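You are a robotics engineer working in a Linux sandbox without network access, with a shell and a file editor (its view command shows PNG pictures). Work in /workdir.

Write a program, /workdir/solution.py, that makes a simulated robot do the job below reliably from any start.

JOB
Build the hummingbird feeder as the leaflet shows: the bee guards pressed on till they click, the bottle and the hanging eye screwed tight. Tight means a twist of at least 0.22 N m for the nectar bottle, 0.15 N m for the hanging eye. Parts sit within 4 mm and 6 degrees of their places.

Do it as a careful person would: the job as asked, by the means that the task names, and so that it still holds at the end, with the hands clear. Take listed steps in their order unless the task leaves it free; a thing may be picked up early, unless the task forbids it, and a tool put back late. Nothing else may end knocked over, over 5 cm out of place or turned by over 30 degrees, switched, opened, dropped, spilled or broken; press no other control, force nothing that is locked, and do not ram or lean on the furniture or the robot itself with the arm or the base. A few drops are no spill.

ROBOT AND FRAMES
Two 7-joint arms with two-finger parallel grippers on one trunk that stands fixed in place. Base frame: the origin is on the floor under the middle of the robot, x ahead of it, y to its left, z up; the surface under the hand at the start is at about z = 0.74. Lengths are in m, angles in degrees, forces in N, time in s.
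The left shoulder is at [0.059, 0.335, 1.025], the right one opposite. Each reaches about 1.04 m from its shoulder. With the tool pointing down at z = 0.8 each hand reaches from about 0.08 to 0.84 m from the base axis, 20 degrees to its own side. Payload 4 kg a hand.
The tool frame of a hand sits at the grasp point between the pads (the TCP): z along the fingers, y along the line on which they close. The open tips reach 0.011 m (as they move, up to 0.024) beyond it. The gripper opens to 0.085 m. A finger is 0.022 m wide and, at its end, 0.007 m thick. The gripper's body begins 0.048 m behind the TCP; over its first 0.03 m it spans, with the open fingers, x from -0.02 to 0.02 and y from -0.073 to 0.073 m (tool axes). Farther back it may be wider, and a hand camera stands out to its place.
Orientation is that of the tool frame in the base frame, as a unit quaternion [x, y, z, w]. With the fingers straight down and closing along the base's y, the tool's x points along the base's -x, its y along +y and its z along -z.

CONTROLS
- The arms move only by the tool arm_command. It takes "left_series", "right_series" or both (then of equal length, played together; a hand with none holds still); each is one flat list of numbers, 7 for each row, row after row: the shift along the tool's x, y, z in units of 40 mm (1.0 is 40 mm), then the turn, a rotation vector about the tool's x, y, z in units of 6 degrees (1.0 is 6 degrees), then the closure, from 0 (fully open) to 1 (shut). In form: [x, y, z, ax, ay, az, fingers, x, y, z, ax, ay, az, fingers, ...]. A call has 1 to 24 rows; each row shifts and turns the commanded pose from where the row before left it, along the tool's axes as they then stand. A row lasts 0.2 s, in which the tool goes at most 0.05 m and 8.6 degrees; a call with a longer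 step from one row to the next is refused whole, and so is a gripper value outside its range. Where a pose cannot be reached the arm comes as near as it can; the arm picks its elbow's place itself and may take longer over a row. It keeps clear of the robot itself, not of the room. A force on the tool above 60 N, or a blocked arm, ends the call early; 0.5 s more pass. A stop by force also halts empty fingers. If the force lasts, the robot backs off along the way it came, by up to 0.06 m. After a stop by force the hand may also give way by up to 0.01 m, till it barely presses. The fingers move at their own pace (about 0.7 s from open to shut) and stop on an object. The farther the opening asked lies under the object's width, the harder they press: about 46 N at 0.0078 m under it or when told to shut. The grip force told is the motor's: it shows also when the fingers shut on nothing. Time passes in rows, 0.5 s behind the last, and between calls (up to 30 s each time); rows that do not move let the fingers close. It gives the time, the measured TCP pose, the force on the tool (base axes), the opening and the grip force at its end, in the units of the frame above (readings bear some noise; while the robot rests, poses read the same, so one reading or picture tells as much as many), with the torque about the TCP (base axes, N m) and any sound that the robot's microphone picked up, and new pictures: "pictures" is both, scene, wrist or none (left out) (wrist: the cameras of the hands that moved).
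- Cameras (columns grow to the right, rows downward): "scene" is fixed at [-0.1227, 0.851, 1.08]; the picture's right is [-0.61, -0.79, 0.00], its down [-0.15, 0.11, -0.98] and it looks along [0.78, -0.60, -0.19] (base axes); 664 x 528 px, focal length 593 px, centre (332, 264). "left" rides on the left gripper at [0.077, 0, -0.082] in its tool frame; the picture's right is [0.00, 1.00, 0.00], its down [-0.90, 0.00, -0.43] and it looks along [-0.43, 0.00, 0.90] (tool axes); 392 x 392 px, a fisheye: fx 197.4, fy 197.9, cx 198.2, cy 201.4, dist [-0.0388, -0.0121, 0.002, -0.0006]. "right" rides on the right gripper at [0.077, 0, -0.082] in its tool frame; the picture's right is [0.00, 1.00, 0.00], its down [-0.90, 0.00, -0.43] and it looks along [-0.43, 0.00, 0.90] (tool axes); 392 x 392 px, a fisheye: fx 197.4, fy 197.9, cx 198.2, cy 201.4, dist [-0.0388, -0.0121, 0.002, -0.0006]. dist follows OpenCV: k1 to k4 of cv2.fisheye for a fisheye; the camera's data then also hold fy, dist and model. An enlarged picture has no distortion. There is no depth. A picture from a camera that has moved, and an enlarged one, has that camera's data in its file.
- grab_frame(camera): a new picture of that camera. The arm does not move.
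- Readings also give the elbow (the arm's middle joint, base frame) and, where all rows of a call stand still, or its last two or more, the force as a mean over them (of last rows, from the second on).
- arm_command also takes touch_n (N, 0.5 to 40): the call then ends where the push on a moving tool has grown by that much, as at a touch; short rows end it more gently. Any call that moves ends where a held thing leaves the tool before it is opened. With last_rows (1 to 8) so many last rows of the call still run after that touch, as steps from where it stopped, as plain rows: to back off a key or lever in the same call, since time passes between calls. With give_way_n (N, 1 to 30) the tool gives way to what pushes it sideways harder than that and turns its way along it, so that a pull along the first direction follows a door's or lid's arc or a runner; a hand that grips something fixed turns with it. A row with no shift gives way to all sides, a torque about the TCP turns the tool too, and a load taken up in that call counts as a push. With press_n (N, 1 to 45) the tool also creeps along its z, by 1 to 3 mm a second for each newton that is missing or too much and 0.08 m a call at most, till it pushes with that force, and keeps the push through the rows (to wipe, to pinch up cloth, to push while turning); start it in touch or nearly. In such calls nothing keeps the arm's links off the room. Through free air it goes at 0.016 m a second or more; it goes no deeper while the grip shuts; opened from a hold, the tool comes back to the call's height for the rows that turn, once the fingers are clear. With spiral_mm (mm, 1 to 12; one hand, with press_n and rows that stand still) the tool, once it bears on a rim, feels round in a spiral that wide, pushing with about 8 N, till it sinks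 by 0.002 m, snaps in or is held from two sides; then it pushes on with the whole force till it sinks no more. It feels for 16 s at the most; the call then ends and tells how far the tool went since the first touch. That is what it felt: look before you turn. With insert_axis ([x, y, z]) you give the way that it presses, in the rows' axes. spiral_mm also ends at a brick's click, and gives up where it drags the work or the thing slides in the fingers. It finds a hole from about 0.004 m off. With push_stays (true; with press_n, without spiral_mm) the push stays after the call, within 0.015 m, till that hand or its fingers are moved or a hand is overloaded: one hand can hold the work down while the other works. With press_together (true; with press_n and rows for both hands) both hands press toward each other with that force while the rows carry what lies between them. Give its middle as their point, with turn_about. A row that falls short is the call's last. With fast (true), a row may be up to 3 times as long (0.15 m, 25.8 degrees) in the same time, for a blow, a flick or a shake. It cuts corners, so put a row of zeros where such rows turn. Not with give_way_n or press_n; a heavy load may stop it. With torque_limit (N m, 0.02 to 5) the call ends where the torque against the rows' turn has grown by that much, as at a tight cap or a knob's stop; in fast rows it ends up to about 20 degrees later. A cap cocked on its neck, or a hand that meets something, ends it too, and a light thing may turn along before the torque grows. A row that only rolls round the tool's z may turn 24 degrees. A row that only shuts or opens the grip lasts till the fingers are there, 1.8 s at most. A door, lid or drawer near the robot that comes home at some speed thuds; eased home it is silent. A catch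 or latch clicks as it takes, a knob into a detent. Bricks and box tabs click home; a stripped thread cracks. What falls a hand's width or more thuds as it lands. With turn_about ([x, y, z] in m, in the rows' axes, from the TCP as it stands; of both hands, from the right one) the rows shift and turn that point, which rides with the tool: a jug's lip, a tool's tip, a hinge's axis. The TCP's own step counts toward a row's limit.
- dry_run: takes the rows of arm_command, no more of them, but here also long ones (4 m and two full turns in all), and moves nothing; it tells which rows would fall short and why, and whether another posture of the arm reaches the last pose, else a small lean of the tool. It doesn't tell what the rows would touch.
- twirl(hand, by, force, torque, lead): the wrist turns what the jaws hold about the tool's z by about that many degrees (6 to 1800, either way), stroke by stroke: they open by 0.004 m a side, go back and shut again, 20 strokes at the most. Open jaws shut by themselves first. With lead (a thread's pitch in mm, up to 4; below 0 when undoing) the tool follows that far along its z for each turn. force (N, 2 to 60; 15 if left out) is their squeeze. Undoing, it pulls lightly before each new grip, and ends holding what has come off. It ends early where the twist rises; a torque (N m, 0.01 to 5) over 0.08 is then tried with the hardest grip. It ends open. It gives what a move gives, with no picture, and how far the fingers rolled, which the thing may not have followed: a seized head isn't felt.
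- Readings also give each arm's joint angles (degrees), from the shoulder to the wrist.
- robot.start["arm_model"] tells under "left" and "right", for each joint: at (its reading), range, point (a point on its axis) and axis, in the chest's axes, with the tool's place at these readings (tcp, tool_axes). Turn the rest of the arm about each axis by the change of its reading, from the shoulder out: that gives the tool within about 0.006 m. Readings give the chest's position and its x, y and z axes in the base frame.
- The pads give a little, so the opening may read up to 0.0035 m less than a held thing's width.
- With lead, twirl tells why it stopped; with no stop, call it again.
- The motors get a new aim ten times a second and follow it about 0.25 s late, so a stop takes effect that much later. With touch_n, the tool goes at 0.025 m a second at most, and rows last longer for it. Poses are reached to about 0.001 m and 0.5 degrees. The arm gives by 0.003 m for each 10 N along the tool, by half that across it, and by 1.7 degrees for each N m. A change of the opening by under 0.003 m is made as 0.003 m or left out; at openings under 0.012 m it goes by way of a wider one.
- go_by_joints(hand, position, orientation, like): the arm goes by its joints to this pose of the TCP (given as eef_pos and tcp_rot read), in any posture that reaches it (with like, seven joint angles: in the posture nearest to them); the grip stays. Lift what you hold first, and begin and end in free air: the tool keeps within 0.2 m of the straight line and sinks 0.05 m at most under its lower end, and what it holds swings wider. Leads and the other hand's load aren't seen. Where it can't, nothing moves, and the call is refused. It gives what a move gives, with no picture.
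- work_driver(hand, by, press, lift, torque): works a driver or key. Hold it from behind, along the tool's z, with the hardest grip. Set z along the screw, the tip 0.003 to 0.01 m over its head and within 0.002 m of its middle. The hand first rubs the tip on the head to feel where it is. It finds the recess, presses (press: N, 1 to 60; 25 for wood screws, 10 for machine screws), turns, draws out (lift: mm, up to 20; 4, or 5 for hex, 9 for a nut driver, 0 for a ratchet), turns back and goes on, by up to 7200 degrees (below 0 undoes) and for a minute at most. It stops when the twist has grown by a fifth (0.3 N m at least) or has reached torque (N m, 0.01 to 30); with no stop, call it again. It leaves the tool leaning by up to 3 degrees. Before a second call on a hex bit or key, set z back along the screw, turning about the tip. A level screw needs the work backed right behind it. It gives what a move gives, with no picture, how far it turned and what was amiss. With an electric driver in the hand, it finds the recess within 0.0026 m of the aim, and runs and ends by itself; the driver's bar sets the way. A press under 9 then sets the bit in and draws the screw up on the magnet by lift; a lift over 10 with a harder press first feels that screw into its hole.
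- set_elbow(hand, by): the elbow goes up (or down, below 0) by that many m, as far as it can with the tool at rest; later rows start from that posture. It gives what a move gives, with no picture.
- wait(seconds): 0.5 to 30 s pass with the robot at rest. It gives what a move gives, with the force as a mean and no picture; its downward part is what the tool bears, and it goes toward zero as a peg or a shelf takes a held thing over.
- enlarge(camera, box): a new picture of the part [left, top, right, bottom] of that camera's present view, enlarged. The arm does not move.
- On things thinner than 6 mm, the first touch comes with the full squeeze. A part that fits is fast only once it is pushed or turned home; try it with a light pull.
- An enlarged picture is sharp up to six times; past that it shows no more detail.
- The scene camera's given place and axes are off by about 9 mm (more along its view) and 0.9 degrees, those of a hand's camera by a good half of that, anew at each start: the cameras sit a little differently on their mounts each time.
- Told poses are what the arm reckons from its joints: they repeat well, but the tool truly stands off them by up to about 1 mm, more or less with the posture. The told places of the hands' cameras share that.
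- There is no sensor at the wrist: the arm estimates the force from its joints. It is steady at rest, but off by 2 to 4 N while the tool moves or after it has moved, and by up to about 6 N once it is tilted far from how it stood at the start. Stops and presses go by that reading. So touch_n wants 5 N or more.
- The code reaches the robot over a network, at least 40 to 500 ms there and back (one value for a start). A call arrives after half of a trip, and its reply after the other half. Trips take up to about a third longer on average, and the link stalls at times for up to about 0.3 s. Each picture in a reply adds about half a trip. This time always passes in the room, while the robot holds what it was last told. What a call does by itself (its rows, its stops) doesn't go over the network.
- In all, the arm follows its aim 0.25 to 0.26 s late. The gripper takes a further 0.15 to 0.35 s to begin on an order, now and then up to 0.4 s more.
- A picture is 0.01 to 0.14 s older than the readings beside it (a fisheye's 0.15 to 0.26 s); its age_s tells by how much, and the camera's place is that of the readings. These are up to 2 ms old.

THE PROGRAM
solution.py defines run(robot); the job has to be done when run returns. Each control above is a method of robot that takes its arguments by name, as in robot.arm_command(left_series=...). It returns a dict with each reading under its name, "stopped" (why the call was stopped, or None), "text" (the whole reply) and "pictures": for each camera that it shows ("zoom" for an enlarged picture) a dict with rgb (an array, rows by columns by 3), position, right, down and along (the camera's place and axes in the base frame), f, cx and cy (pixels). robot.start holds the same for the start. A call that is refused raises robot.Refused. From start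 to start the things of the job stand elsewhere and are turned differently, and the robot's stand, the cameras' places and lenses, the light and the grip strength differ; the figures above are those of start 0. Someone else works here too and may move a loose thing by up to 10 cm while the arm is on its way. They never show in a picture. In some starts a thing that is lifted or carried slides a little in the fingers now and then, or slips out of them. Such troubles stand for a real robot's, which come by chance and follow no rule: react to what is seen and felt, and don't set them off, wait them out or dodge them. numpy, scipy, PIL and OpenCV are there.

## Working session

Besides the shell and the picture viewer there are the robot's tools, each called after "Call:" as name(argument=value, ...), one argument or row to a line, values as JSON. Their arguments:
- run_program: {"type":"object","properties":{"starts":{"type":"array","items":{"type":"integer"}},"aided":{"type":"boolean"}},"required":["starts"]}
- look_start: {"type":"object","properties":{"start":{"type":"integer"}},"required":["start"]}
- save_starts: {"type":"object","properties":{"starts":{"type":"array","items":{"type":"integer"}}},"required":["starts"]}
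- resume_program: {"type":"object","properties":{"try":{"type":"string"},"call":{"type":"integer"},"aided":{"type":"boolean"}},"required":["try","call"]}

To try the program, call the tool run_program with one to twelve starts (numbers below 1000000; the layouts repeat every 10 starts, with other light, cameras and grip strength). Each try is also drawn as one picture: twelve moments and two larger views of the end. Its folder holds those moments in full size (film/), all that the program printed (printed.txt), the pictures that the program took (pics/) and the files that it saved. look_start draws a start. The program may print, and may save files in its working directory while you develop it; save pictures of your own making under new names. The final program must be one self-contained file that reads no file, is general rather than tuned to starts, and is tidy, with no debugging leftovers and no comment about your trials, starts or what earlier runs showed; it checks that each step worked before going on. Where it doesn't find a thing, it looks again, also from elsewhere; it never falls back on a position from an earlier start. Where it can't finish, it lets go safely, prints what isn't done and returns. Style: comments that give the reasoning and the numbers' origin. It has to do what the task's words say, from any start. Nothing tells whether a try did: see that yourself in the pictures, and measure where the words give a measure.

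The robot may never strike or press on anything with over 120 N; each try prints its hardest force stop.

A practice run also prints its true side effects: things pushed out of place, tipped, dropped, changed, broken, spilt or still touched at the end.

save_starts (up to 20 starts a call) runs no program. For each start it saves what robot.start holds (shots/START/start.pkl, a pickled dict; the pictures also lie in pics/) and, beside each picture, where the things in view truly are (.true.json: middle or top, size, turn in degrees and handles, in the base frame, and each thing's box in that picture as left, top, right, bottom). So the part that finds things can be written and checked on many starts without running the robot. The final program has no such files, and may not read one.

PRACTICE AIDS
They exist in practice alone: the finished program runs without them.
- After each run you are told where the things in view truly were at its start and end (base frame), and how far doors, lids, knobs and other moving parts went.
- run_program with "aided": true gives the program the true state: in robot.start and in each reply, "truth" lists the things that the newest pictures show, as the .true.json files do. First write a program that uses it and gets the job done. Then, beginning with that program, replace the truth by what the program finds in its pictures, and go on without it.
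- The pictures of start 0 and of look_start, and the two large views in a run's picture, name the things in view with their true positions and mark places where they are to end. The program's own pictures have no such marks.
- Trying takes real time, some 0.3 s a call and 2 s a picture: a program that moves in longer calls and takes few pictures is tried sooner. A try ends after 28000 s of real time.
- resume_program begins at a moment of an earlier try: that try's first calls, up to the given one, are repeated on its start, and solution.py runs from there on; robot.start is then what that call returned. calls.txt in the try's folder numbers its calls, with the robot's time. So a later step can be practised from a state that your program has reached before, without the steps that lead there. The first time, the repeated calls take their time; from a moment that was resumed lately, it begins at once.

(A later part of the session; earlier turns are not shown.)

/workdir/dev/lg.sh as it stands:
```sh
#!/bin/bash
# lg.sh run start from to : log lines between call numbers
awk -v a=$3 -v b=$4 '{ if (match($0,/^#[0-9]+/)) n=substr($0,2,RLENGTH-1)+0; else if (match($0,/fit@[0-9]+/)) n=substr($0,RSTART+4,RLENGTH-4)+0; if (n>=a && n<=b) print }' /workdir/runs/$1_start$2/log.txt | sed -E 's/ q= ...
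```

```bash
cd /workdir; dev/lg.sh 012 53 360 412 170 | grep -v -E 'relax|let_go'; echo; dev/lg.sh 012 55 378 434 170 | grep -v -E 'relax|let_go'
```

```text
#361 [526] line_up>GO l n=17 p=635.7,262.0,828.9 yaw=-18 tilt=36.2 F=-0.6,0.9,1.8 Tz=-0.08 w=15.6 gf=43  
   fit@362 locate RING s=0.47 n=389 c=697.5,224.3,755.0 lean=0 yaw=-147.2 moved=1.2,0.1,0.0 TRUE d=2.5,0.3,-0.0 z=0.755 tilt=0 dyaw=-0
   fit@363 line_up GUARD s=0.71 n=218 c=642.1,259.5,807.6 lean=0 yaw=27.3 moved=-0.1,-0.3,0.0 TRUE d=-0.9,0.5,-0.4 z=0.808 tilt=0 dyaw=-5
   fit@364 line_up POST s=1.00 n=82 c=660.3,253.7,793.3 lean=0 yaw=-2.5 moved=-1.2,-0.1,0.0
#365 [528] insert>glide l n=3 p=653.5,256.0,828.2 yaw=-18 tilt=36.2 F=1.3,2.4,1.7 Tz=-0.24 w=15.6 gf=43  
#366 [529] insert>glide l n=2 p=654.4,256.0,825.9 yaw=-18 tilt=36.2 F=0.7,1.4,0.6 Tz=-0.17 w=15.6 gf=43  
#367 [530] insert>glide l n=2 p=653.5,256.4,824.2 yaw=-18 tilt=36.2 F=-0.1,1.4,1.1 Tz=-0.18 w=15.6 gf=42  
#368 [532] insert>feel l n=7 p=653.8,256.1,820.8 yaw=-18 tilt=36.2 F=-1.0,1.2,1.1 Tz=-0.16 w=15.6 gf=43 TOUCH 
#369 [534] insert>feel l n=6 p=654.1,256.2,821.0 yaw=-18 tilt=36.2 F=-1.3,0.4,1.8 Tz=-0.09 w=15.6 gf=43 TOUCH 
#370 [535] glide l n=2 p=654.4,256.5,831.4 yaw=-18 tilt=36.3 F=-0.1,1.9,0.8 Tz=-0.37 w=15.6 gf=43  
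#372 [536] line_up>GO l n=4 p=633.6,263.1,831.8 yaw=-18 tilt=36.1 F=-0.9,1.8,1.4 Tz=-0.38 w=15.6 gf=43  
   fit@373 locate RING s=0.52 n=395 c=697.6,224.7,755.0 lean=0 yaw=-147.2 moved=0.1,0.5,0.0 TRUE d=1.6,0.7,-0.0 z=0.755 tilt=0 dyaw=-0
   fit@374 line_up GUARD s=0.72 n=238 c=640.1,261.1,810.5 lean=0 yaw=27.6 moved=0.0,0.4,0.0 TRUE d=-0.9,0.1,-0.5 z=0.811 tilt=0 dyaw=-5
   fit@375 line_up POST s=0.99 n=82 c=660.6,254.0,793.3 lean=0 yaw=-2.4 moved=-1.0,-0.3,0.0
#376 [539] insert>glide l n=4 p=654.7,255.4,827.3 yaw=-18 tilt=36.1 F=-0.7,1.2,1.3 Tz=-0.22 w=15.6 gf=43  
#377 [540] insert>glide l n=2 p=653.5,255.6,826.5 yaw=-18 tilt=36.1 F=-0.3,0.8,1.7 Tz=-0.18 w=15.6 gf=43  
#378 [542] insert>glide l n=2 p=654.1,256.9,824.0 yaw=-18 tilt=36.1 F=-0.2,1.2,2.3 Tz=-0.17 w=15.6 gf=43  
#379 [543] insert>feel l n=7 p=654.9,256.5,821.0 yaw=-18 tilt=36.1 F=0.7,1.2,2.5 Tz=-0.30 w=15.6 gf=43 TOUCH 
#380 [545] insert>feel l n=6 p=654.9,256.4,821.0 yaw=-18 tilt=36.3 F=0.2,1.2,1.7 Tz=-0.25 w=15.6 gf=42 TOUCH 
#381 [546] glide l n=2 p=654.1,256.8,830.7 yaw=-18 tilt=36.3 F=-1.0,-0.7,0.8 Tz=-0.05 w=15.6 gf=42  
#383 [548] line_up>GO l n=4 p=634.7,263.4,831.9 yaw=-18 tilt=36.1 F=-0.3,1.0,2.0 Tz=-0.09 w=15.6 gf=43  
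   fit@384 locate RING s=0.51 n=391 c=697.9,224.6,755.0 lean=0 yaw=-147.5 moved=0.3,-0.1,0.0 TRUE d=1.9,0.6,-0.0 z=0.755 tilt=0 dyaw=1
   fit@385 line_up GUARD s=0.64 n=228 c=641.1,261.3,810.6 lean=0 yaw=27.5 moved=-0.0,-0.2,0.0 TRUE d=-0.9,0.3,-0.4 z=0.811 tilt=0 dyaw=-5
   fit@386 line_up POST s=0.99 n=82 c=661.0,254.2,793.3 lean=0 yaw=-2.7 moved=-1.0,-0.1,0.0
#387 [551] insert>glide l n=4 p=655.7,255.4,827.9 yaw=-18 tilt=36.1 F=-0.4,0.6,1.2 Tz=-0.19 w=15.6 gf=42  
#388 [552] insert>glide l n=2 p=655.6,255.7,826.0 yaw=-18 tilt=36.1 F=-0.2,0.6,0.9 Tz=-0.15 w=15.6 gf=42  
#389 [553] insert>glide l n=2 p=655.7,255.5,823.8 yaw=-18 tilt=36.1 F=-0.7,-0.3,0.8 Tz=-0.11 w=15.6 gf=43  
#390 [554] insert>feel l n=7 p=655.7,255.8,822.0 yaw=-18 tilt=36.1 F=0.0,0.5,0.6 Tz=-0.20 w=15.6 gf=43 TOUCH 
#391 [556] insert>feel l n=6 p=656.3,255.7,821.7 yaw=-18 tilt=36.1 F=-0.1,0.5,1.2 Tz=-0.17 w=15.6 gf=43 TOUCH 
#392 [557] glide l n=2 p=656.2,255.9,831.8 yaw=-18 tilt=36.1 F=-0.1,0.4,0.9 Tz=-0.29 w=15.6 gf=43  
#394 [559] line_up>GO l n=4 p=634.3,263.7,831.3 yaw=-18 tilt=36.2 F=-0.5,1.8,1.6 Tz=-0.19 w=15.6 gf=43  
   fit@395 locate RING s=0.51 n=397 c=698.6,224.4,755.0 lean=0 yaw=-147.6 moved=0.6,-0.2,0.0 TRUE d=1.6,0.4,-0.0 z=0.755 tilt=0 dyaw=0
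   fit@396 line_up GUARD s=0.71 n=232 c=640.6,261.9,810.0 lean=0 yaw=27.0 moved=-0.1,0.5,0.0 TRUE d=-0.4,0.9,0.0 z=0.81 tilt=1 dyaw=-5
   fit@397 line_up POST s=0.99 n=82 c=661.7,254.0,793.3 lean=0 yaw=-2.8 moved=-1.1,-0.2,0.0
#398 [562] insert>glide l n=4 p=654.8,256.3,828.3 yaw=-19 tilt=36.2 F=-0.4,1.1,1.7 Tz=-0.18 w=15.6 gf=43  
#399 [563] insert>glide l n=2 p=653.9,255.2,825.5 yaw=-19 tilt=36.2 F=-0.3,1.0,1.4 Tz=-0.13 w=15.6 gf=43  
#400 [564] insert>glide l n=2 p=653.9,256.6,824.3 yaw=-19 tilt=36.2 F=-0.3,0.9,0.7 Tz=-0.13 w=15.6 gf=43  
#401 [566] insert>feel l n=7 p=654.1,256.2,814.7 yaw=-19 tilt=36.4 F=0.2,1.9,1.8 Tz=-0.33 w=15.6 gf=42 TOUCH 
#402 [567] press>push l n=1 p=655.2,255.9,814.4 yaw=-19 tilt=37.2 F=-3.0,1.5,15.4 Tz=-0.36 w=15.6 gf=43  
#403 [568] press>push l n=1 p=655.4,256.0,814.3 yaw=-19 tilt=37.4 F=-5.5,1.9,21.5 Tz=-0.37 w=15.6 gf=43  
#404 [569] press>push l n=1 p=655.4,256.0,814.1 yaw=-19 tilt=37.9 F=-4.6,2.0,26.3 Tz=-0.40 w=15.6 gf=43  
#405 [570] press>push l n=1 p=655.4,256.4,814.0 yaw=-19 tilt=38.4 F=-4.2,2.1,29.8 Tz=-0.38 w=15.6 gf=43  
#406 [571] press>push l n=1 p=655.3,256.4,811.6 yaw=-19 tilt=38.6 F=-3.0,1.9,31.4 Tz=-0.40 w=15.6 gf=42  ['heard: snap']
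=== fit_guard after call 410 at 575 s
   plan l bee guard at 730,-155,747 style=(36, 0, 0) side=-30 cost=0.86 -> seat 660,200,784
#412 [579] take>GO l n=12 p=724.5,-151.5,830.0 yaw=-30 tilt=36.0 F=-0.4,1.1,0.7 Tz=-0.25 w=30.0 gf=0  

=== fit_guard after call 378 at 471 s
   plan l bee guard at 800,121,747 style=(28, 0, 0) side=-30 cost=0.90 -> seat 701,236,784
#380 [473] take>GO l n=7 p=793.6,123.2,828.0 yaw=-30 tilt=27.9 F=0.6,1.4,-1.3 Tz=-0.07 w=30.0 gf=0  
   fit@382 identify GUARD s=0.95 n=184 c=798.4,122.0,747.5 lean=0 yaw=0.0 moved=-1.4,0.6,0.0 TRUE d=0.4,0.0,0.5 z=0.747 tilt=0 dyaw=31
   plan l bee guard at 798,122,747 style=(28, 0, 0) side=-30 cost=0.50 -> seat 701,236,784
#383 [477] take>close>feel l n=12 p=793.7,125.3,769.2 yaw=-30 tilt=28.0 F=-0.7,1.5,-0.9 Tz=-0.03 w=30.0 gf=0  
#384 [478] take>close>grip l n=1 p=793.3,125.5,769.2 yaw=-30 tilt=27.9 F=-0.4,1.2,-1.7 Tz=0.11 w=15.6 gf=42  
#386 [481] line_up>GO l n=9 p=679.9,255.4,831.5 yaw=-41 tilt=28.0 F=-0.1,1.2,-1.5 Tz=-0.03 w=15.6 gf=42  
   fit@387 locate RING s=0.63 n=258 c=697.6,279.8,755.0 lean=0 yaw=62.3 moved=1.5,-0.6,0.0 fish TRUE d=2.6,-1.2,0.0 z=0.755 tilt=0 dyaw=1
   fit@388 line_up GUARD s=0.70 n=230 c=684.6,250.5,809.8 lean=0 yaw=-11.4 moved=0.2,-0.8,0.0 TRUE d=0.6,0.5,-0.2 z=0.81 tilt=0 dyaw=31
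   fit@389 line_up POST s=0.98 n=83 c=701.7,236.2,793.4 lean=0 yaw=-9.3 moved=-2.2,1.0,0.0
#390 [484] insert>glide l n=4 p=697.3,240.5,829.0 yaw=-39 tilt=28.2 F=-0.4,0.8,-0.2 Tz=0.03 w=15.6 gf=42  
#391 [485] insert>glide l n=2 p=695.6,240.8,825.9 yaw=-39 tilt=28.3 F=-0.2,1.3,0.1 Tz=0.04 w=15.6 gf=42  
#392 [486] insert>glide l n=2 p=697.1,240.7,824.6 yaw=-39 tilt=28.1 F=-0.5,1.5,-0.5 Tz=0.13 w=15.6 gf=41  
#393 [487] insert>feel l n=7 p=697.3,240.5,821.4 yaw=-39 tilt=28.1 F=-0.3,1.0,-0.2 Tz=0.06 w=15.6 gf=41 TOUCH 
#394 [488] insert>feel l n=6 p=697.7,240.4,821.5 yaw=-39 tilt=28.1 F=-0.3,1.3,-0.2 Tz=0.02 w=15.6 gf=42 TOUCH 
#395 [490] glide l n=2 p=697.2,241.3,831.3 yaw=-39 tilt=28.1 F=-0.1,1.4,-1.5 Tz=-0.25 w=15.6 gf=41  
#397 [491] line_up>GO l n=4 p=681.3,253.9,832.5 yaw=-39 tilt=28.1 F=-0.1,1.4,-0.1 Tz=-0.05 w=15.6 gf=42  
   fit@398 locate RING s=0.68 n=260 c=697.7,280.2,755.0 lean=0 yaw=62.4 moved=0.1,0.4,0.0 fish TRUE d=2.7,-0.8,0.0 z=0.755 tilt=0 dyaw=1
   fit@399 line_up GUARD s=0.68 n=250 c=686.5,249.5,810.8 lean=0 yaw=-9.1 moved=0.1,0.3,0.0 TRUE d=0.5,0.5,-0.2 z=0.811 tilt=0 dyaw=31
   fit@400 line_up POST s=0.98 n=83 c=702.0,236.1,793.4 lean=0 yaw=-9.3 moved=-2.0,0.5,0.0
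#401 [494] insert>glide l n=4 p=697.3,239.8,828.1 yaw=-40 tilt=27.8 F=-1.6,0.9,0.3 Tz=0.15 w=15.6 gf=41  
#402 [495] insert>glide l n=2 p=696.6,240.8,825.5 yaw=-40 tilt=27.8 F=-0.5,0.3,0.2 Tz=0.12 w=15.6 gf=42  
#403 [496] insert>glide l n=2 p=697.4,239.7,825.0 yaw=-40 tilt=27.8 F=-0.6,0.8,-0.3 Tz=0.04 w=15.6 gf=42  
#404 [497] insert>feel l n=7 p=697.5,240.1,821.0 yaw=-40 tilt=27.8 F=-1.1,1.3,-0.4 Tz=0.13 w=15.6 gf=42 TOUCH 
#405 [499] insert>feel l n=6 p=698.0,239.8,821.5 yaw=-40 tilt=27.8 F=-1.0,1.1,-1.0 Tz=0.29 w=15.6 gf=42 TOUCH 
#406 [500] glide l n=2 p=698.0,239.8,831.5 yaw=-40 tilt=27.7 F=0.5,0.7,-1.3 Tz=-0.07 w=15.6 gf=42  
#408 [502] line_up>GO l n=4 p=680.9,254.2,832.3 yaw=-39 tilt=28.0 F=-1.0,1.9,-0.5 Tz=0.04 w=15.6 gf=41  
   fit@409 locate RING s=0.66 n=256 c=698.4,279.3,755.0 lean=0 yaw=62.8 moved=0.7,-0.9,0.0 fish TRUE d=3.4,-1.7,0.0 z=0.755 tilt=0 dyaw=1
   fit@410 line_up GUARD s=0.73 n=256 c=686.1,249.9,810.6 lean=0 yaw=-9.0 moved=0.1,0.0,0.0 TRUE d=0.1,-0.1,-0.4 z=0.811 tilt=1 dyaw=31
   fit@411 line_up POST s=0.98 n=83 c=702.6,235.9,793.4 lean=0 yaw=-8.8 moved=-2.4,1.2,0.0
#412 [504] insert>glide l n=4 p=699.0,239.2,827.8 yaw=-39 tilt=28.0 F=-1.0,0.7,-0.9 Tz=0.11 w=15.6 gf=41  
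#413 [505] insert>glide l n=2 p=698.3,239.7,825.9 yaw=-39 tilt=28.0 F=-0.8,0.8,-0.7 Tz=0.11 w=15.6 gf=41  
#414 [506] insert>glide l n=2 p=698.1,239.3,824.8 yaw=-39 tilt=28.0 F=-0.8,0.9,-0.6 Tz=0.10 w=15.6 gf=41  
#415 [508] insert>feel l n=7 p=698.2,239.8,821.1 yaw=-39 tilt=28.0 F=-0.8,1.0,-0.7 Tz=0.15 w=15.6 gf=42 TOUCH 
#416 [509] insert>feel l n=6 p=698.5,239.8,821.1 yaw=-39 tilt=28.0 F=-1.0,0.4,-1.7 Tz=0.19 w=15.6 gf=42 TOUCH 
#417 [510] glide l n=2 p=698.7,239.1,831.1 yaw=-39 tilt=28.0 F=-0.8,0.1,-1.8 Tz=0.03 w=15.6 gf=42  
#419 [512] line_up>GO l n=4 p=682.1,252.8,832.7 yaw=-39 tilt=28.0 F=0.0,0.7,-0.2 Tz=0.04 w=15.6 gf=41  
   fit@420 locate RING s=0.65 n=257 c=699.1,279.9,755.0 lean=0 yaw=62.8 moved=0.7,0.6,0.0 fish TRUE d=3.1,-0.1,0.0 z=0.755 tilt=0 dyaw=1
   fit@421 line_up GUARD s=0.64 n=258 c=687.4,248.6,811.0 lean=0 yaw=-9.1 moved=0.1,0.1,0.0 TRUE d=0.4,-0.4,0.0 z=0.811 tilt=2 dyaw=31
   fit@422 line_up POST s=0.96 n=84 c=703.1,235.5,793.4 lean=0 yaw=-8.8 moved=-2.7,0.2,0.0
#423 [514] insert>glide l n=3 p=696.8,240.1,827.9 yaw=-38 tilt=27.8 F=-0.2,0.1,0.2 Tz=-0.07 w=15.6 gf=42  
#424 [515] insert>glide l n=2 p=697.5,241.1,826.0 yaw=-38 tilt=27.8 F=-0.7,0.4,0.0 Tz=0.01 w=15.6 gf=42  
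#425 [516] insert>glide l n=2 p=696.8,240.5,824.8 yaw=-38 tilt=27.8 F=-0.3,0.9,0.0 Tz=-0.09 w=15.6 gf=42  
#426 [518] insert>feel l n=7 p=696.7,240.3,815.2 yaw=-38 tilt=27.8 F=-0.4,1.0,0.1 Tz=-0.05 w=15.6 gf=42 TOUCH 
#427 [519] press>push l n=1 p=697.7,240.0,814.8 yaw=-39 tilt=28.4 F=-3.8,1.9,13.8 Tz=-0.07 w=15.6 gf=41  
#428 [520] press>push l n=1 p=697.8,239.9,814.7 yaw=-39 tilt=28.6 F=-5.5,1.7,18.9 Tz=-0.09 w=15.6 gf=42  
#429 [521] press>push l n=1 p=697.8,239.9,814.6 yaw=-39 tilt=29.0 F=-3.6,0.8,23.0 Tz=-0.13 w=15.6 gf=42  
#430 [522] press>push l n=1 p=697.5,240.0,813.0 yaw=-39 tilt=29.3 F=-3.4,0.8,26.9 Tz=-0.09 w=15.6 gf=42  ['heard: snap']
=== fit_bottle after call 434 at 526 s
   plan l nectar bottle at 694,92,769 style=(57, 0, 1) side=-33 cost=1.10 -> table 595,35,740
```

```bash
cd /workdir; dev/lg.sh 012 50 250 275 190; echo; dev/lg.sh 012 51 146 170 190; echo;  dev/lg.sh 012 51 60 90 200
```

```text
#253 [342] take>GO l n=8 p=591.4,99.2,829.6 yaw=-43 tilt=28.1 F=-0.1,0.6,2.1 Tz=0.18 w=44.8 gf=0  
   fit@255 identify FLOWER s=0.95 n=205 c=595.1,94.6,747.0 lean=0 yaw=18.5 moved=-0.9,-0.2,0.0 TRUE d=0.1,-0.4,0.0 z=0.747 tilt=0 dyaw=0
   plan l flower at 595,95,747 style=(28, 0, 0) side=-36 cost=0.30 -> seat 659,232,770
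#256 [344] take>close>GO l n=2 p=589.7,98.7,830.6 yaw=-36 tilt=27.7 F=1.2,0.1,1.9 Tz=0.19 w=44.8 gf=0  
#257 [348] take>close>feel l n=13 p=589.3,98.8,769.8 yaw=-35 tilt=28.1 F=0.8,0.4,1.9 Tz=0.10 w=44.8 gf=0  
#258 [349] take>close>grip l n=1 p=589.3,98.9,769.7 yaw=-35 tilt=28.1 F=0.8,0.3,1.9 Tz=0.09 w=27.7 gf=0  
!!! [349] flower: the fingers missed the flower
#259 [350] recover>free>let_go>relax l n=1 p=589.3,98.9,769.7 yaw=-35 tilt=28.1 F=0.8,0.4,2.0 Tz=0.10 w=27.7 gf=0  
#260 [352] recover>free>let_go>grip l n=1 p=589.3,98.9,769.8 yaw=-35 tilt=28.1 F=0.9,0.2,1.4 Tz=0.16 w=44.8 gf=0  
#261 [353] recover>free>let_go>glide l n=2 p=588.9,99.4,810.1 yaw=-35 tilt=28.2 F=0.5,0.2,1.0 Tz=0.20 w=44.8 gf=0  
#263 [356] recover>overlook>GO l n=8 p=604.5,66.5,931.5 yaw=-64 tilt=5.2 F=0.4,1.0,0.7 Tz=0.07 w=44.8 gf=0  
   fit@264 locate RING s=0.91 n=117 c=697.9,260.4,755.0 lean=0 yaw=1.4 moved=1.0,1.4,0.0 fish TRUE d=1.9,1.4,0.0 z=0.755 tilt=0 dyaw=0
   PARTS 16 gua(511,224) bot(566,692) moa(706,77) eye(637,-54/105) gua(521,-145) gua(498,55) gua(818,-51) gua(764,-109) flo(659,-253) flo(537,76)
=== fit_flower after call 266 at 356 s
   plan l flower at 537,76,747 style=(36, 0, 1) side=-0 cost=1.52 -> seat 660,234,770
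#268 [361] take>GO l n=12 p=530.1,76.7,829.1 yaw=-1 tilt=36.0 F=1.6,-0.4,2.0 Tz=0.14 w=44.8 gf=0  
   fit@270 identify FLOWER s=0.95 n=206 c=536.9,76.0,747.0 lean=0 yaw=17.7 moved=-0.4,0.2,0.0 TRUE d=-0.1,0.0,0.0 z=0.747 tilt=0 dyaw=1
   plan l flower at 537,76,747 style=(28, 0, 1) side=-0 cost=0.93 -> seat 711,305,770
#271 [364] take>close>GO l n=2 p=530.7,76.5,829.8 yaw=-0 tilt=28.2 F=1.4,-0.3,2.1 Tz=0.30 w=44.8 gf=0  
#272 [367] take>close>feel l n=13 p=529.3,75.9,770.6 yaw=-0 tilt=27.9 F=2.9,0.3,3.0 Tz=0.23 w=44.8 gf=0  
#273 [368] take>close>grip l n=1 p=529.4,76.2,770.7 yaw=-0 tilt=27.9 F=2.9,0.1,2.7 Tz=0.27 w=30.5 gf=20  
#275 [374] line_up>GO l n=17 p=710.2,335.1,833.4 yaw=-89 tilt=28.2 F=-0.3,0.3,0.6 Tz=0.21 w=30.5 gf=20  

   fit@146 locate RING s=0.66 n=462 c=627.3,236.1,755.0 lean=0 yaw=52.9 moved=0.4,-0.1,0.0 TRUE d=0.3,1.1,0.0 z=0.755 tilt=0 dyaw=1
   fit@147 check GASKET s=0.60 n=338 c=626.6,234.8,773.0 lean=0 yaw=-63.9 moved=-0.2,-2.2,0.0 TRUE d=0.6,0.8,0.0 z=0.773 tilt=0 dyaw=28
=== fit_flower after call 147 at 194 s
   plan l flower at 705,111,747 style=(28, 0, 1) side=-62 cost=0.40 -> seat 670,222,770
#149 [198] take>GO l n=10 p=702.1,117.0,829.8 yaw=-62 tilt=27.9 F=-0.2,0.5,-0.5 Tz=-0.12 w=44.8 gf=0  
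   fit@151 identify FLOWER s=0.95 n=207 c=703.0,108.0,747.0 lean=0 yaw=28.0 moved=-1.9,-3.3,0.0 TRUE d=-0.0,1.0,0.0 z=0.747 tilt=0 dyaw=1
   plan l flower at 703,108,747 style=(28, 0, 1) side=-62 cost=0.00 -> seat 670,222,770
#152 [200] take>close>GO l n=2 p=698.7,114.2,829.8 yaw=-62 tilt=27.9 F=-0.2,0.1,0.9 Tz=-0.10 w=44.8 gf=0  
#153 [204] take>close>feel l n=13 p=701.3,113.7,769.3 yaw=-62 tilt=27.9 F=0.1,0.0,-1.1 Tz=0.02 w=44.8 gf=0  
#154 [205] take>close>grip l n=1 p=701.2,114.0,769.5 yaw=-62 tilt=28.3 F=-0.2,1.0,-0.4 Tz=0.06 w=27.9 gf=0  
!!! [205] flower: the fingers missed the flower
#155 [206] recover>free>let_go>relax l n=1 p=702.3,114.4,769.6 yaw=-62 tilt=28.3 F=-0.6,1.2,-0.7 Tz=0.10 w=27.9 gf=0  
#156 [207] recover>free>let_go>grip l n=1 p=702.2,114.5,769.5 yaw=-62 tilt=28.3 F=-0.5,1.2,-0.7 Tz=0.09 w=44.8 gf=0  
#157 [208] recover>free>let_go>glide l n=2 p=702.5,114.0,810.3 yaw=-62 tilt=28.3 F=-0.8,1.0,-1.1 Tz=0.02 w=44.8 gf=0  
#159 [211] recover>overlook>GO l n=6 p=684.0,141.9,931.3 yaw=-59 tilt=25.0 F=-0.3,0.5,-1.4 Tz=0.06 w=44.8 gf=0  
   fit@160 locate RING s=0.93 n=54 c=625.9,236.2,755.0 lean=0 yaw=53.5 moved=-1.4,0.2,0.0 fish TRUE d=-1.1,1.2,0.0 z=0.755 tilt=0 dyaw=2
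   PARTS 17 gua(813,182) gua(723,-72) gua(718,-134) eye(611,6/105) flo(565,-121) flo(548,-3) bot(841,20/90) gua(761,-78) moa(702,-201) gua(640,-225) flo(708,-269) flo(614,-273) flo(499,59/60
=== fit_flower after call 162 at 211 s
   plan l flower at 548,-3,747 style=(28, 0, 0) side=-21 cost=0.60 -> seat 669,223,770
#164 [215] take>GO l n=8 p=542.0,-0.4,830.0 yaw=-21 tilt=27.9 F=0.1,0.1,-1.3 Tz=-0.14 w=44.8 gf=0  
   fit@166 identify FLOWER s=0.95 n=208 c=547.0,-3.4,747.0 lean=0 yaw=-37.5 moved=-0.8,-0.6,0.0 TRUE d=-0.0,0.6,0.0 z=0.747 tilt=0 dyaw=0
   plan l flower at 547,-3,747 style=(28, 0, 0) side=-20 cost=0.06 -> seat 669,223,770
#167 [220] take>close>feel l n=13 p=541.1,-1.5,769.8 yaw=-20 tilt=28.1 F=-0.5,2.4,-0.6 Tz=-0.12 w=44.8 gf=0  
#168 [221] take>close>grip l n=1 p=541.1,-1.6,770.1 yaw=-20 tilt=28.1 F=-0.5,2.3,-0.6 Tz=-0.11 w=30.4 gf=17  
#170 [224] line_up>GO l n=11 p=641.1,222.8,832.6 yaw=-1 tilt=28.2 F=-0.2,1.6,0.2 Tz=-0.07 w=30.4 gf=18  

#60 [91] make_room>relocate>set_down>let_go>relax l n=1 p=626.1,78.9,765.0 yaw=1 tilt=0.5 F=-0.3,0.7,-0.1 Tz=0.08 w=10.4 gf=23  
#61 [92] make_room>relocate>set_down>let_go>grip l n=1 p=626.3,78.8,765.0 yaw=1 tilt=0.5 F=-0.6,0.5,-0.8 Tz=0.00 w=19.6 gf=0  
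#62 [94] make_room>relocate>set_down>let_go>glide l n=2 p=625.5,78.9,804.8 yaw=1 tilt=0.6 F=0.1,-0.2,-1.2 Tz=0.08 w=19.6 gf=0  
   plan l perch ring at 685,501,747 style=(0, 0, 0) side=42 cost=0.65 -> seat 626,241,748
#64 [98] take>GO l n=14 p=620.0,574.7,828.5 yaw=42 tilt=-0.1 F=0.7,-0.4,-1.4 Tz=0.07 w=22.8 gf=0  
   fit@66 identify RING s=0.90 n=326 c=686.8,499.4,747.0 lean=0 yaw=23.5 moved=1.6,-1.9,0.0 fish TRUE d=0.8,1.4,0.0 z=0.747 tilt=0 dyaw=1
   plan l perch ring at 687,499,747 style=(0, 0, 0) side=42 cost=0.25 -> seat 626,241,748
#67 [100] take>close>GO l n=2 p=622.3,572.1,827.9 yaw=41 tilt=0.0 F=0.2,0.9,-0.7 Tz=0.07 w=22.8 gf=0  
#68 [104] take>close>feel l n=13 p=622.5,572.0,767.8 yaw=42 tilt=0.2 F=-0.4,0.6,-0.8 Tz=0.13 w=22.8 gf=0  
#69 [105] take>close>grip l n=1 p=622.5,571.9,767.8 yaw=42 tilt=0.2 F=-0.4,0.5,-0.9 Tz=0.13 w=10.1 gf=36  
#71 [108] line_up>GO l n=10 p=627.0,337.9,829.5 yaw=0 tilt=0.5 F=-0.7,-0.7,-0.8 Tz=-0.02 w=10.1 gf=37  
   fit@72 locate BASE s=0.81 n=154 c=628.4,240.4,767.0 lean=0 yaw=-17.8 moved=2.2,-0.4,0.0 fish TRUE d=2.4,3.4,0.0 z=0.767 tilt=0 dyaw=2
   fit@73 line_up RING s=0.02 n=327 c=624.9,242.5,808.7 lean=1 yaw=-18.4 moved=-2.2,2.3,0.5 fish TRUE d=-61.1,-255.5,61.7 z=0.747 tilt=0 dyaw=32
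!!! [108] perch ring: it has slid in the fingers
#75 [112] recover>free>set_down>GO l n=9 p=622.7,560.7,782.5 yaw=40 tilt=-0.4 F=0.7,0.7,-1.6 Tz=0.00 w=10.1 gf=37  
#76 [114] recover>free>set_down>feel l n=5 p=623.2,560.0,773.7 yaw=40 tilt=-0.4 F=-0.3,-0.2,0.5 Tz=0.05 w=10.1 gf=37 TOUCH 
#77 [115] recover>free>set_down>feel l n=3 p=623.6,560.1,773.9 yaw=40 tilt=-0.4 F=-1.0,0.5,0.2 Tz=0.05 w=10.1 gf=36 TOUCH 
#78 [116] recover>free>set_down>let_go>relax l n=1 p=623.6,560.1,773.9 yaw=40 tilt=-0.4 F=-0.9,0.5,0.1 Tz=0.05 w=10.1 gf=37  
#79 [117] recover>free>set_down>let_go>grip l n=1 p=624.1,559.7,773.7 yaw=40 tilt=-0.1 F=1.3,0.3,1.2 Tz=0.02 w=22.0 gf=1  
#80 [118] recover>free>set_down>let_go>glide l n=2 p=623.9,559.8,813.3 yaw=40 tilt=-0.3 F=0.2,-0.4,-1.3 Tz=0.07 w=22.0 gf=0  
#82 [121] recover>overlook>GO l n=9 p=603.0,317.2,932.7 yaw=40 tilt=24.8 F=-0.3,1.1,-2.3 Tz=-0.15 w=22.0 gf=0  
   fit@83 locate BASE s=0.79 n=194 c=626.9,238.5,767.0 lean=0 yaw=-19.1 moved=-1.5,-1.9,0.0 TRUE d=0.9,1.5,0.0 z=0.767 tilt=0 dyaw=1
   PARTS 16 gas(625,65) gua(813,182) flo(705,111) gua(723,-72) gua(718,-134) eye(611,6/105) flo(565,-121) flo(548,-3) bot(841,20/90) gua(761,-78) moa(702,-201) gua(640,-225) flo(708,-269) flo(614,-273
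=== fit_ring after call 85 at 121 s
   plan l perch ring at 691,493,747 style=(10, 0, 0) side=41 cost=0.93 -> seat 627,239,748
#87 [126] take>GO l n=9 p=624.2,565.0,829.0 yaw=41 tilt=10.0 F=-0.5,1.0,-2.2 Tz=0.03 w=22.0 gf=0  
   fit@89 identify RING s=0.94 n=314 c=694.3,492.8,747.0 lean=0 yaw=22.4 moved=2.9,-0.5,0.0 fish TRUE d=1.3,1.8,0.0 z=0.747 tilt=0 dyaw=0
   plan l perch ring at 694,493,747 style=(0, 0, 1) side=-68 cost=0.81 -> seat 627,239,748
```

```bash
cd /workdir; dev/lg.sh 012 51 45 64 200; dev/lg.sh 012 51 90 140 200 | grep -v relax; export OMP_NUM_THREADS=1 OPENBLAS_NUM_THREADS=1; python3 dev/rf.py 012 3 520 51:65 51:66 51:72 51:84 51:85 51:88
```

```text
#45 [67] begin>survey>calibrate>go>glide l n=3 p=541.2,-12.2,800.5 yaw=55 tilt=-0.1 F=-0.7,-0.4,-1.1 Tz=0.02 w=85.1 gf=0  
#48 [69] begin>survey>calibrate>go>glide l n=6 p=511.3,70.5,908.4 yaw=55 tilt=-0.1 F=-0.7,0.7,-2.7 Tz=-0.02 w=85.1 gf=0  
   fit@46 calibrate FLOWER s=0.93 n=165 c=546.9,-0.3,748.7 lean=0 yaw=34.2 moved=-0.7,1.5,1.7 TRUE d=-0.1,3.7,1.7 z=0.747 tilt=0 dyaw=0
   fit@49 calibrate FLOWER s=0.94 n=166 c=548.5,0.1,749.6 lean=0 yaw=34.2 moved=0.9,1.9,2.6 TRUE d=1.5,4.1,2.6 z=0.747 tilt=0 dyaw=0
   fit@46 calibrate FLOWER s=0.93 n=167 c=547.5,-3.2,747.0 lean=0 yaw=34.6 moved=0.0,-0.0,0.0 TRUE d=0.5,0.8,0.0 z=0.747 tilt=0 dyaw=1
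   fit@49 calibrate FLOWER s=0.95 n=166 c=547.6,-3.2,747.0 lean=0 yaw=34.5 moved=0.0,-0.0,0.0 TRUE d=0.6,0.8,0.0 z=0.747 tilt=0 dyaw=1
   fit@46 calibrate FLOWER s=0.93 n=165 c=547.5,-3.2,747.0 lean=0 yaw=34.6 moved=-0.0,-0.0,0.0 TRUE d=0.5,0.8,0.0 z=0.747 tilt=0 dyaw=1
   fit@49 calibrate FLOWER s=0.95 n=168 c=547.6,-3.2,747.0 lean=0 yaw=34.5 moved=0.0,-0.0,0.0 TRUE d=0.6,0.8,0.0 z=0.747 tilt=0 dyaw=1
   fit@46 calibrate FLOWER s=0.93 n=166 c=547.5,-3.2,747.0 lean=0 yaw=34.6 moved=-0.0,-0.0,0.0 TRUE d=0.5,0.8,0.0 z=0.747 tilt=0 dyaw=1
   fit@49 calibrate FLOWER s=0.95 n=167 c=547.6,-3.2,747.0 lean=0 yaw=34.5 moved=0.0,-0.0,0.0 TRUE d=0.6,0.8,0.0 z=0.747 tilt=0 dyaw=1
   MOUNT left -1.41,3.15,3.32,0.52,-0.50,-0.11
   PARTS 16 gas(592,120) gua(813,182) flo(705,111) gua(723,-72) gua(718,-134) eye(611,6/105) flo(565,-121) flo(548,-3) bot(841,20/90) gua(761,-78) moa(702,-201) gua(640,-225) flo(708,-269) flo(614,-27
=== fit_ring after call 49 at 69 s
   plan l gasket at 592,120,743 style=(0, 0, 0) side=0 cost=1.76 -> table 625,65,740
#51 [79] make_room>relocate>take>GO l n=10 p=592.5,132.6,825.5 yaw=-0 tilt=-0.3 F=0.1,-0.4,-0.6 Tz=-0.01 w=19.9 gf=0  
   fit@53 identify GASKET s=0.98 n=302 c=589.7,119.0,743.0 lean=0 yaw=0.0 moved=-2.1,-0.8,0.0 TRUE d=-0.3,1.0,0.0 z=0.743 tilt=0 dyaw=21
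   plan l gasket at 590,119,743 style=(0, 0, 0) side=0 cost=1.36 -> table 625,65,740
#54 [81] make_room>relocate>take>close>GO l n=2 p=589.6,133.5,826.2 yaw=-0 tilt=0.2 F=-0.9,0.3,-0.8 Tz=-0.04 w=19.9 gf=0  
#55 [85] make_room>relocate>take>close>feel l n=13 p=589.7,133.1,765.1 yaw=0 tilt=0.3 F=-0.8,0.4,-1.4 Tz=-0.05 w=19.9 gf=0  
#56 [86] make_room>relocate>take>close>grip l n=1 p=589.6,133.2,765.1 yaw=0 tilt=0.3 F=-0.9,0.4,-1.2 Tz=-0.04 w=10.4 gf=22  
#58 [88] make_room>relocate>set_down>GO l n=6 p=624.7,79.6,779.5 yaw=0 tilt=0.3 F=-0.9,0.5,0.8 Tz=0.18 w=10.4 gf=23  
#59 [90] make_room>relocate>set_down>feel l n=5 p=625.5,79.0,764.9 yaw=1 tilt=0.5 F=-0.1,-0.6,-0.7 Tz=0.08 w=10.4 gf=23 TOUCH 
#60 [91] make_room>relocate>set_down>let_go>relax l n=1 p=626.1,78.9,765.0 yaw=1 tilt=0.5 F=-0.3,0.7,-0.1 Tz=0.08 w=10.4 gf=23  
#61 [92] make_room>relocate>set_down>let_go>grip l n=1 p=626.3,78.8,765.0 yaw=1 tilt=0.5 F=-0.6,0.5,-0.8 Tz=0.00 w=19.6 gf=0  
#62 [94] make_room>relocate>set_down>let_go>glide l n=2 p=625.5,78.9,804.8 yaw=1 tilt=0.6 F=0.1,-0.2,-1.2 Tz=0.08 w=19.6 gf=0  
   plan l perch ring at 685,501,747 style=(0, 0, 0) side=42 cost=0.65 -> seat 626,241,748
#64 [98] take>GO l n=14 p=620.0,574.7,828.5 yaw=42 tilt=-0.1 F=0.7,-0.4,-1.4 Tz=0.07 w=22.8 gf=0  
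#91 [132] take>GO l n=17 p=604.3,455.3,827.7 yaw=-67 tilt=-0.3 F=-0.1,1.1,-1.0 Tz=0.05 w=22.0 gf=0  
   fit@93 identify RING s=0.85 n=333 c=693.4,493.3,747.0 lean=0 yaw=22.9 moved=-0.8,0.5,0.0 fish TRUE d=0.4,2.3,0.0 z=0.747 tilt=0 dyaw=1
   plan l perch ring at 693,493,747 style=(0, 0, 1) side=-67 cost=0.48 -> seat 627,239,748
#94 [136] take>close>feel l n=13 p=603.0,454.4,768.1 yaw=-67 tilt=0.1 F=-0.7,0.9,-0.4 Tz=0.02 w=22.0 gf=0  
#95 [138] take>close>grip l n=1 p=602.8,454.5,767.9 yaw=-67 tilt=0.1 F=-0.7,0.9,-0.2 Tz=0.02 w=7.6 gf=36  
#97 [141] line_up>GO l n=12 p=566.8,160.2,831.9 yaw=-38 tilt=0.4 F=-1.0,0.1,-0.8 Tz=0.06 w=7.2 gf=37  
   fit@98 locate BASE s=0.76 n=122 c=625.4,237.8,767.0 lean=0 yaw=-19.4 moved=-1.4,-0.7,0.0 fish TRUE d=-0.6,0.8,0.0 z=0.767 tilt=0 dyaw=1
   fit@99 line_up RING s=0.87 n=295 c=627.4,237.1,812.0 lean=1 yaw=49.8 moved=1.4,-1.0,1.8 fish TRUE d=-0.6,1.1,2.0 z=0.81 tilt=1 dyaw=1
   fit@100 line_up POSTS s=0.77 n=47 c=625.9,238.0,792.0 lean=0 yaw=-18.8 moved=0.4,0.2,0.0 fish TRUE d=-0.1,1.0,25.0 z=0.767 tilt=0 dyaw=1
#101 [144] insert>glide l n=4 p=569.4,157.2,799.3 yaw=-34 tilt=0.7 F=-0.3,0.8,-1.4 Tz=0.12 w=7.2 gf=37  
#102 [145] insert>glide l n=2 p=569.8,158.1,796.3 yaw=-34 tilt=0.7 F=-0.7,0.6,-2.0 Tz=0.06 w=7.2 gf=37  
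#103 [146] insert>glide l n=2 p=569.1,157.0,796.1 yaw=-34 tilt=0.7 F=-0.7,1.1,-1.5 Tz=0.07 w=7.2 gf=37  
#104 [149] insert>feel l n=8 p=569.1,156.5,773.8 yaw=-34 tilt=0.6 F=-1.0,0.2,-1.9 Tz=0.04 w=7.2 gf=36 TOUCH 
#106 [151] let_go>grip l n=1 p=569.2,156.7,773.9 yaw=-34 tilt=0.8 F=0.1,0.8,-1.5 Tz=0.09 w=19.9 gf=0  
#107 [152] let_go>glide l n=2 p=569.7,156.1,814.5 yaw=-34 tilt=0.6 F=-0.3,0.8,-0.7 Tz=0.11 w=19.9 gf=0  
#109 [155] travel>go>glide l n=7 p=591.9,244.1,879.4 yaw=-10 tilt=25.1 F=-0.3,1.8,-1.1 Tz=-0.06 w=19.9 gf=0  
   fit@110 locate RING s=0.61 n=485 c=627.1,237.1,755.0 lean=0 yaw=53.1 moved=1.7,-0.8,0.0 TRUE d=0.1,1.1,0.0 z=0.755 tilt=0 dyaw=1
   fit@111 fit_ring RING s=0.66 n=493 c=626.9,237.3,755.0 lean=0 yaw=53.1 moved=-0.2,0.3,0.0 TRUE d=-0.1,1.3,0.0 z=0.755 tilt=0 dyaw=1
   fit@111 fit_ring POSTS s=0.89 n=74 c=626.3,238.3,792.0 lean=0 yaw=-18.6 moved=-0.8,1.3,0.0 TRUE d=0.3,1.3,25.0 z=0.767 tilt=0 dyaw=1
=== fit_gasket after call 111 at 155 s
   plan l gasket at 625,65,743 style=(10, 0, 0) side=0 cost=0.55 -> seat 626,238,770
#113 [158] take>GO l n=7 p=620.8,78.3,827.6 yaw=0 tilt=9.9 F=-1.1,0.7,-1.7 Tz=0.06 w=19.9 gf=0  
   fit@115 identify GASKET s=0.00 n=292 c=625.0,65.0,743.0 lean=0 yaw=0.0 moved=0.0,0.0,0.0 TRUE d=-14.0,-471.0,0.0 z=0.743 tilt=0 dyaw=6
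!!! [158] gasket: the gasket is not where it was seen
#117 [161] recover>overlook>GO l n=5 p=590.1,69.6,932.7 yaw=16 tilt=24.9 F=-0.3,1.2,-1.1 Tz=-0.09 w=19.9 gf=0  
   fit@118 locate RING s=0.92 n=269 c=625.1,238.9,755.0 lean=0 yaw=52.8 moved=-1.9,1.5,0.0 fish TRUE d=-1.9,2.9,0.0 z=0.755 tilt=0 dyaw=1
   PARTS 17 gua(813,182) flo(705,111) gua(723,-72) gua(718,-134) eye(611,6/105) flo(565,-121) flo(548,-3) bot(841,20/90) gua(761,-78) moa(702,-201) gua(640,-225) flo(708,-269) flo(614,-273) gas(637,54
=== fit_gasket after call 120 at 161 s
   plan l gasket at 637,542,743 style=(10, 0, 0) side=60 cost=0.61 -> seat 624,240,770
#122 [167] take>GO l n=14 p=623.6,546.1,827.7 yaw=60 tilt=10.1 F=-0.1,1.4,-1.8 Tz=0.04 w=19.9 gf=0  
   fit@124 identify GASKET s=0.98 n=275 c=639.5,537.1,743.0 lean=0 yaw=0.0 moved=2.8,-4.8,0.0 TRUE d=0.5,1.1,0.0 z=0.743 tilt=0 dyaw=6
   plan l gasket at 639,537,743 style=(10, 0, 0) side=60 cost=0.32 -> seat 624,240,770
#125 [169] take>close>GO l n=2 p=625.4,541.0,827.0 yaw=60 tilt=10.2 F=-0.6,0.0,-1.4 Tz=0.00 w=19.9 gf=0  
#126 [172] take>close>feel l n=13 p=625.5,540.4,768.0 yaw=60 tilt=9.7 F=-0.4,0.0,0.5 Tz=0.05 w=19.9 gf=0  
#127 [174] take>close>grip l n=1 p=626.1,540.6,769.1 yaw=60 tilt=9.9 F=0.2,1.2,2.0 Tz=-0.04 w=6.8 gf=8  
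#129 [177] line_up>GO l n=13 p=591.3,256.1,834.9 yaw=-4 tilt=9.7 F=-0.1,1.5,-0.2 Tz=-0.06 w=6.8 gf=8  
   fit@130 locate RING s=0.86 n=381 c=627.1,238.3,755.0 lean=0 yaw=53.1 moved=2.1,-0.5,0.0 fish TRUE d=0.1,2.3,0.0 z=0.755 tilt=0 dyaw=1
   fit@131 line_up GASKET s=0.93 n=214 c=587.7,240.1,808.9 lean=0 yaw=-64.1 moved=-6.1,-1.6,0.0 TRUE d=0.7,1.1,-0.1 z=0.809 tilt=2 dyaw=28
   fit@132 line_up NECK s=0.61 n=227 c=626.9,238.7,790.0 lean=0 yaw=-18.7 moved=0.4,-0.6,0.0 TRUE d=0.9,1.7,23.0 z=0.767 tilt=0 dyaw=1
#133 [180] insert>glide l n=4 p=630.7,254.7,824.0 yaw=-4 tilt=10.1 F=0.4,0.8,-0.4 Tz=0.08 w=6.8 gf=8  
#134 [181] insert>glide l n=2 p=630.2,254.1,822.0 yaw=-4 tilt=10.1 F=-0.9,0.8,-1.0 Tz=0.02 w=6.8 gf=7  
#135 [182] insert>glide l n=2 p=630.2,254.2,821.2 yaw=-4 tilt=10.1 F=-1.0,2.2,-0.6 Tz=0.01 w=6.8 gf=8  
#136 [183] insert>feel l n=2 p=630.2,254.8,815.4 yaw=-4 tilt=10.1 F=-1.0,0.7,0.2 Tz=0.07 w=6.8 gf=7  
#138 [186] let_go>grip l n=1 p=630.0,255.1,815.4 yaw=-4 tilt=10.1 F=-1.3,0.8,-0.8 Tz=0.04 w=18.1 gf=0  
#139 [187] let_go>glide l n=2 p=630.5,255.2,855.9 yaw=-4 tilt=10.2 F=0.2,2.2,-1.5 Tz=-0.14 w=18.1 gf=0  
   fit@140 locate RING s=0.76 n=424 c=626.9,236.1,755.0 lean=0 yaw=52.9 moved=-0.2,-2.2,0.0 TRUE d=-0.1,1.1,0.0 z=0.755 tilt=0 dyaw=1
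```

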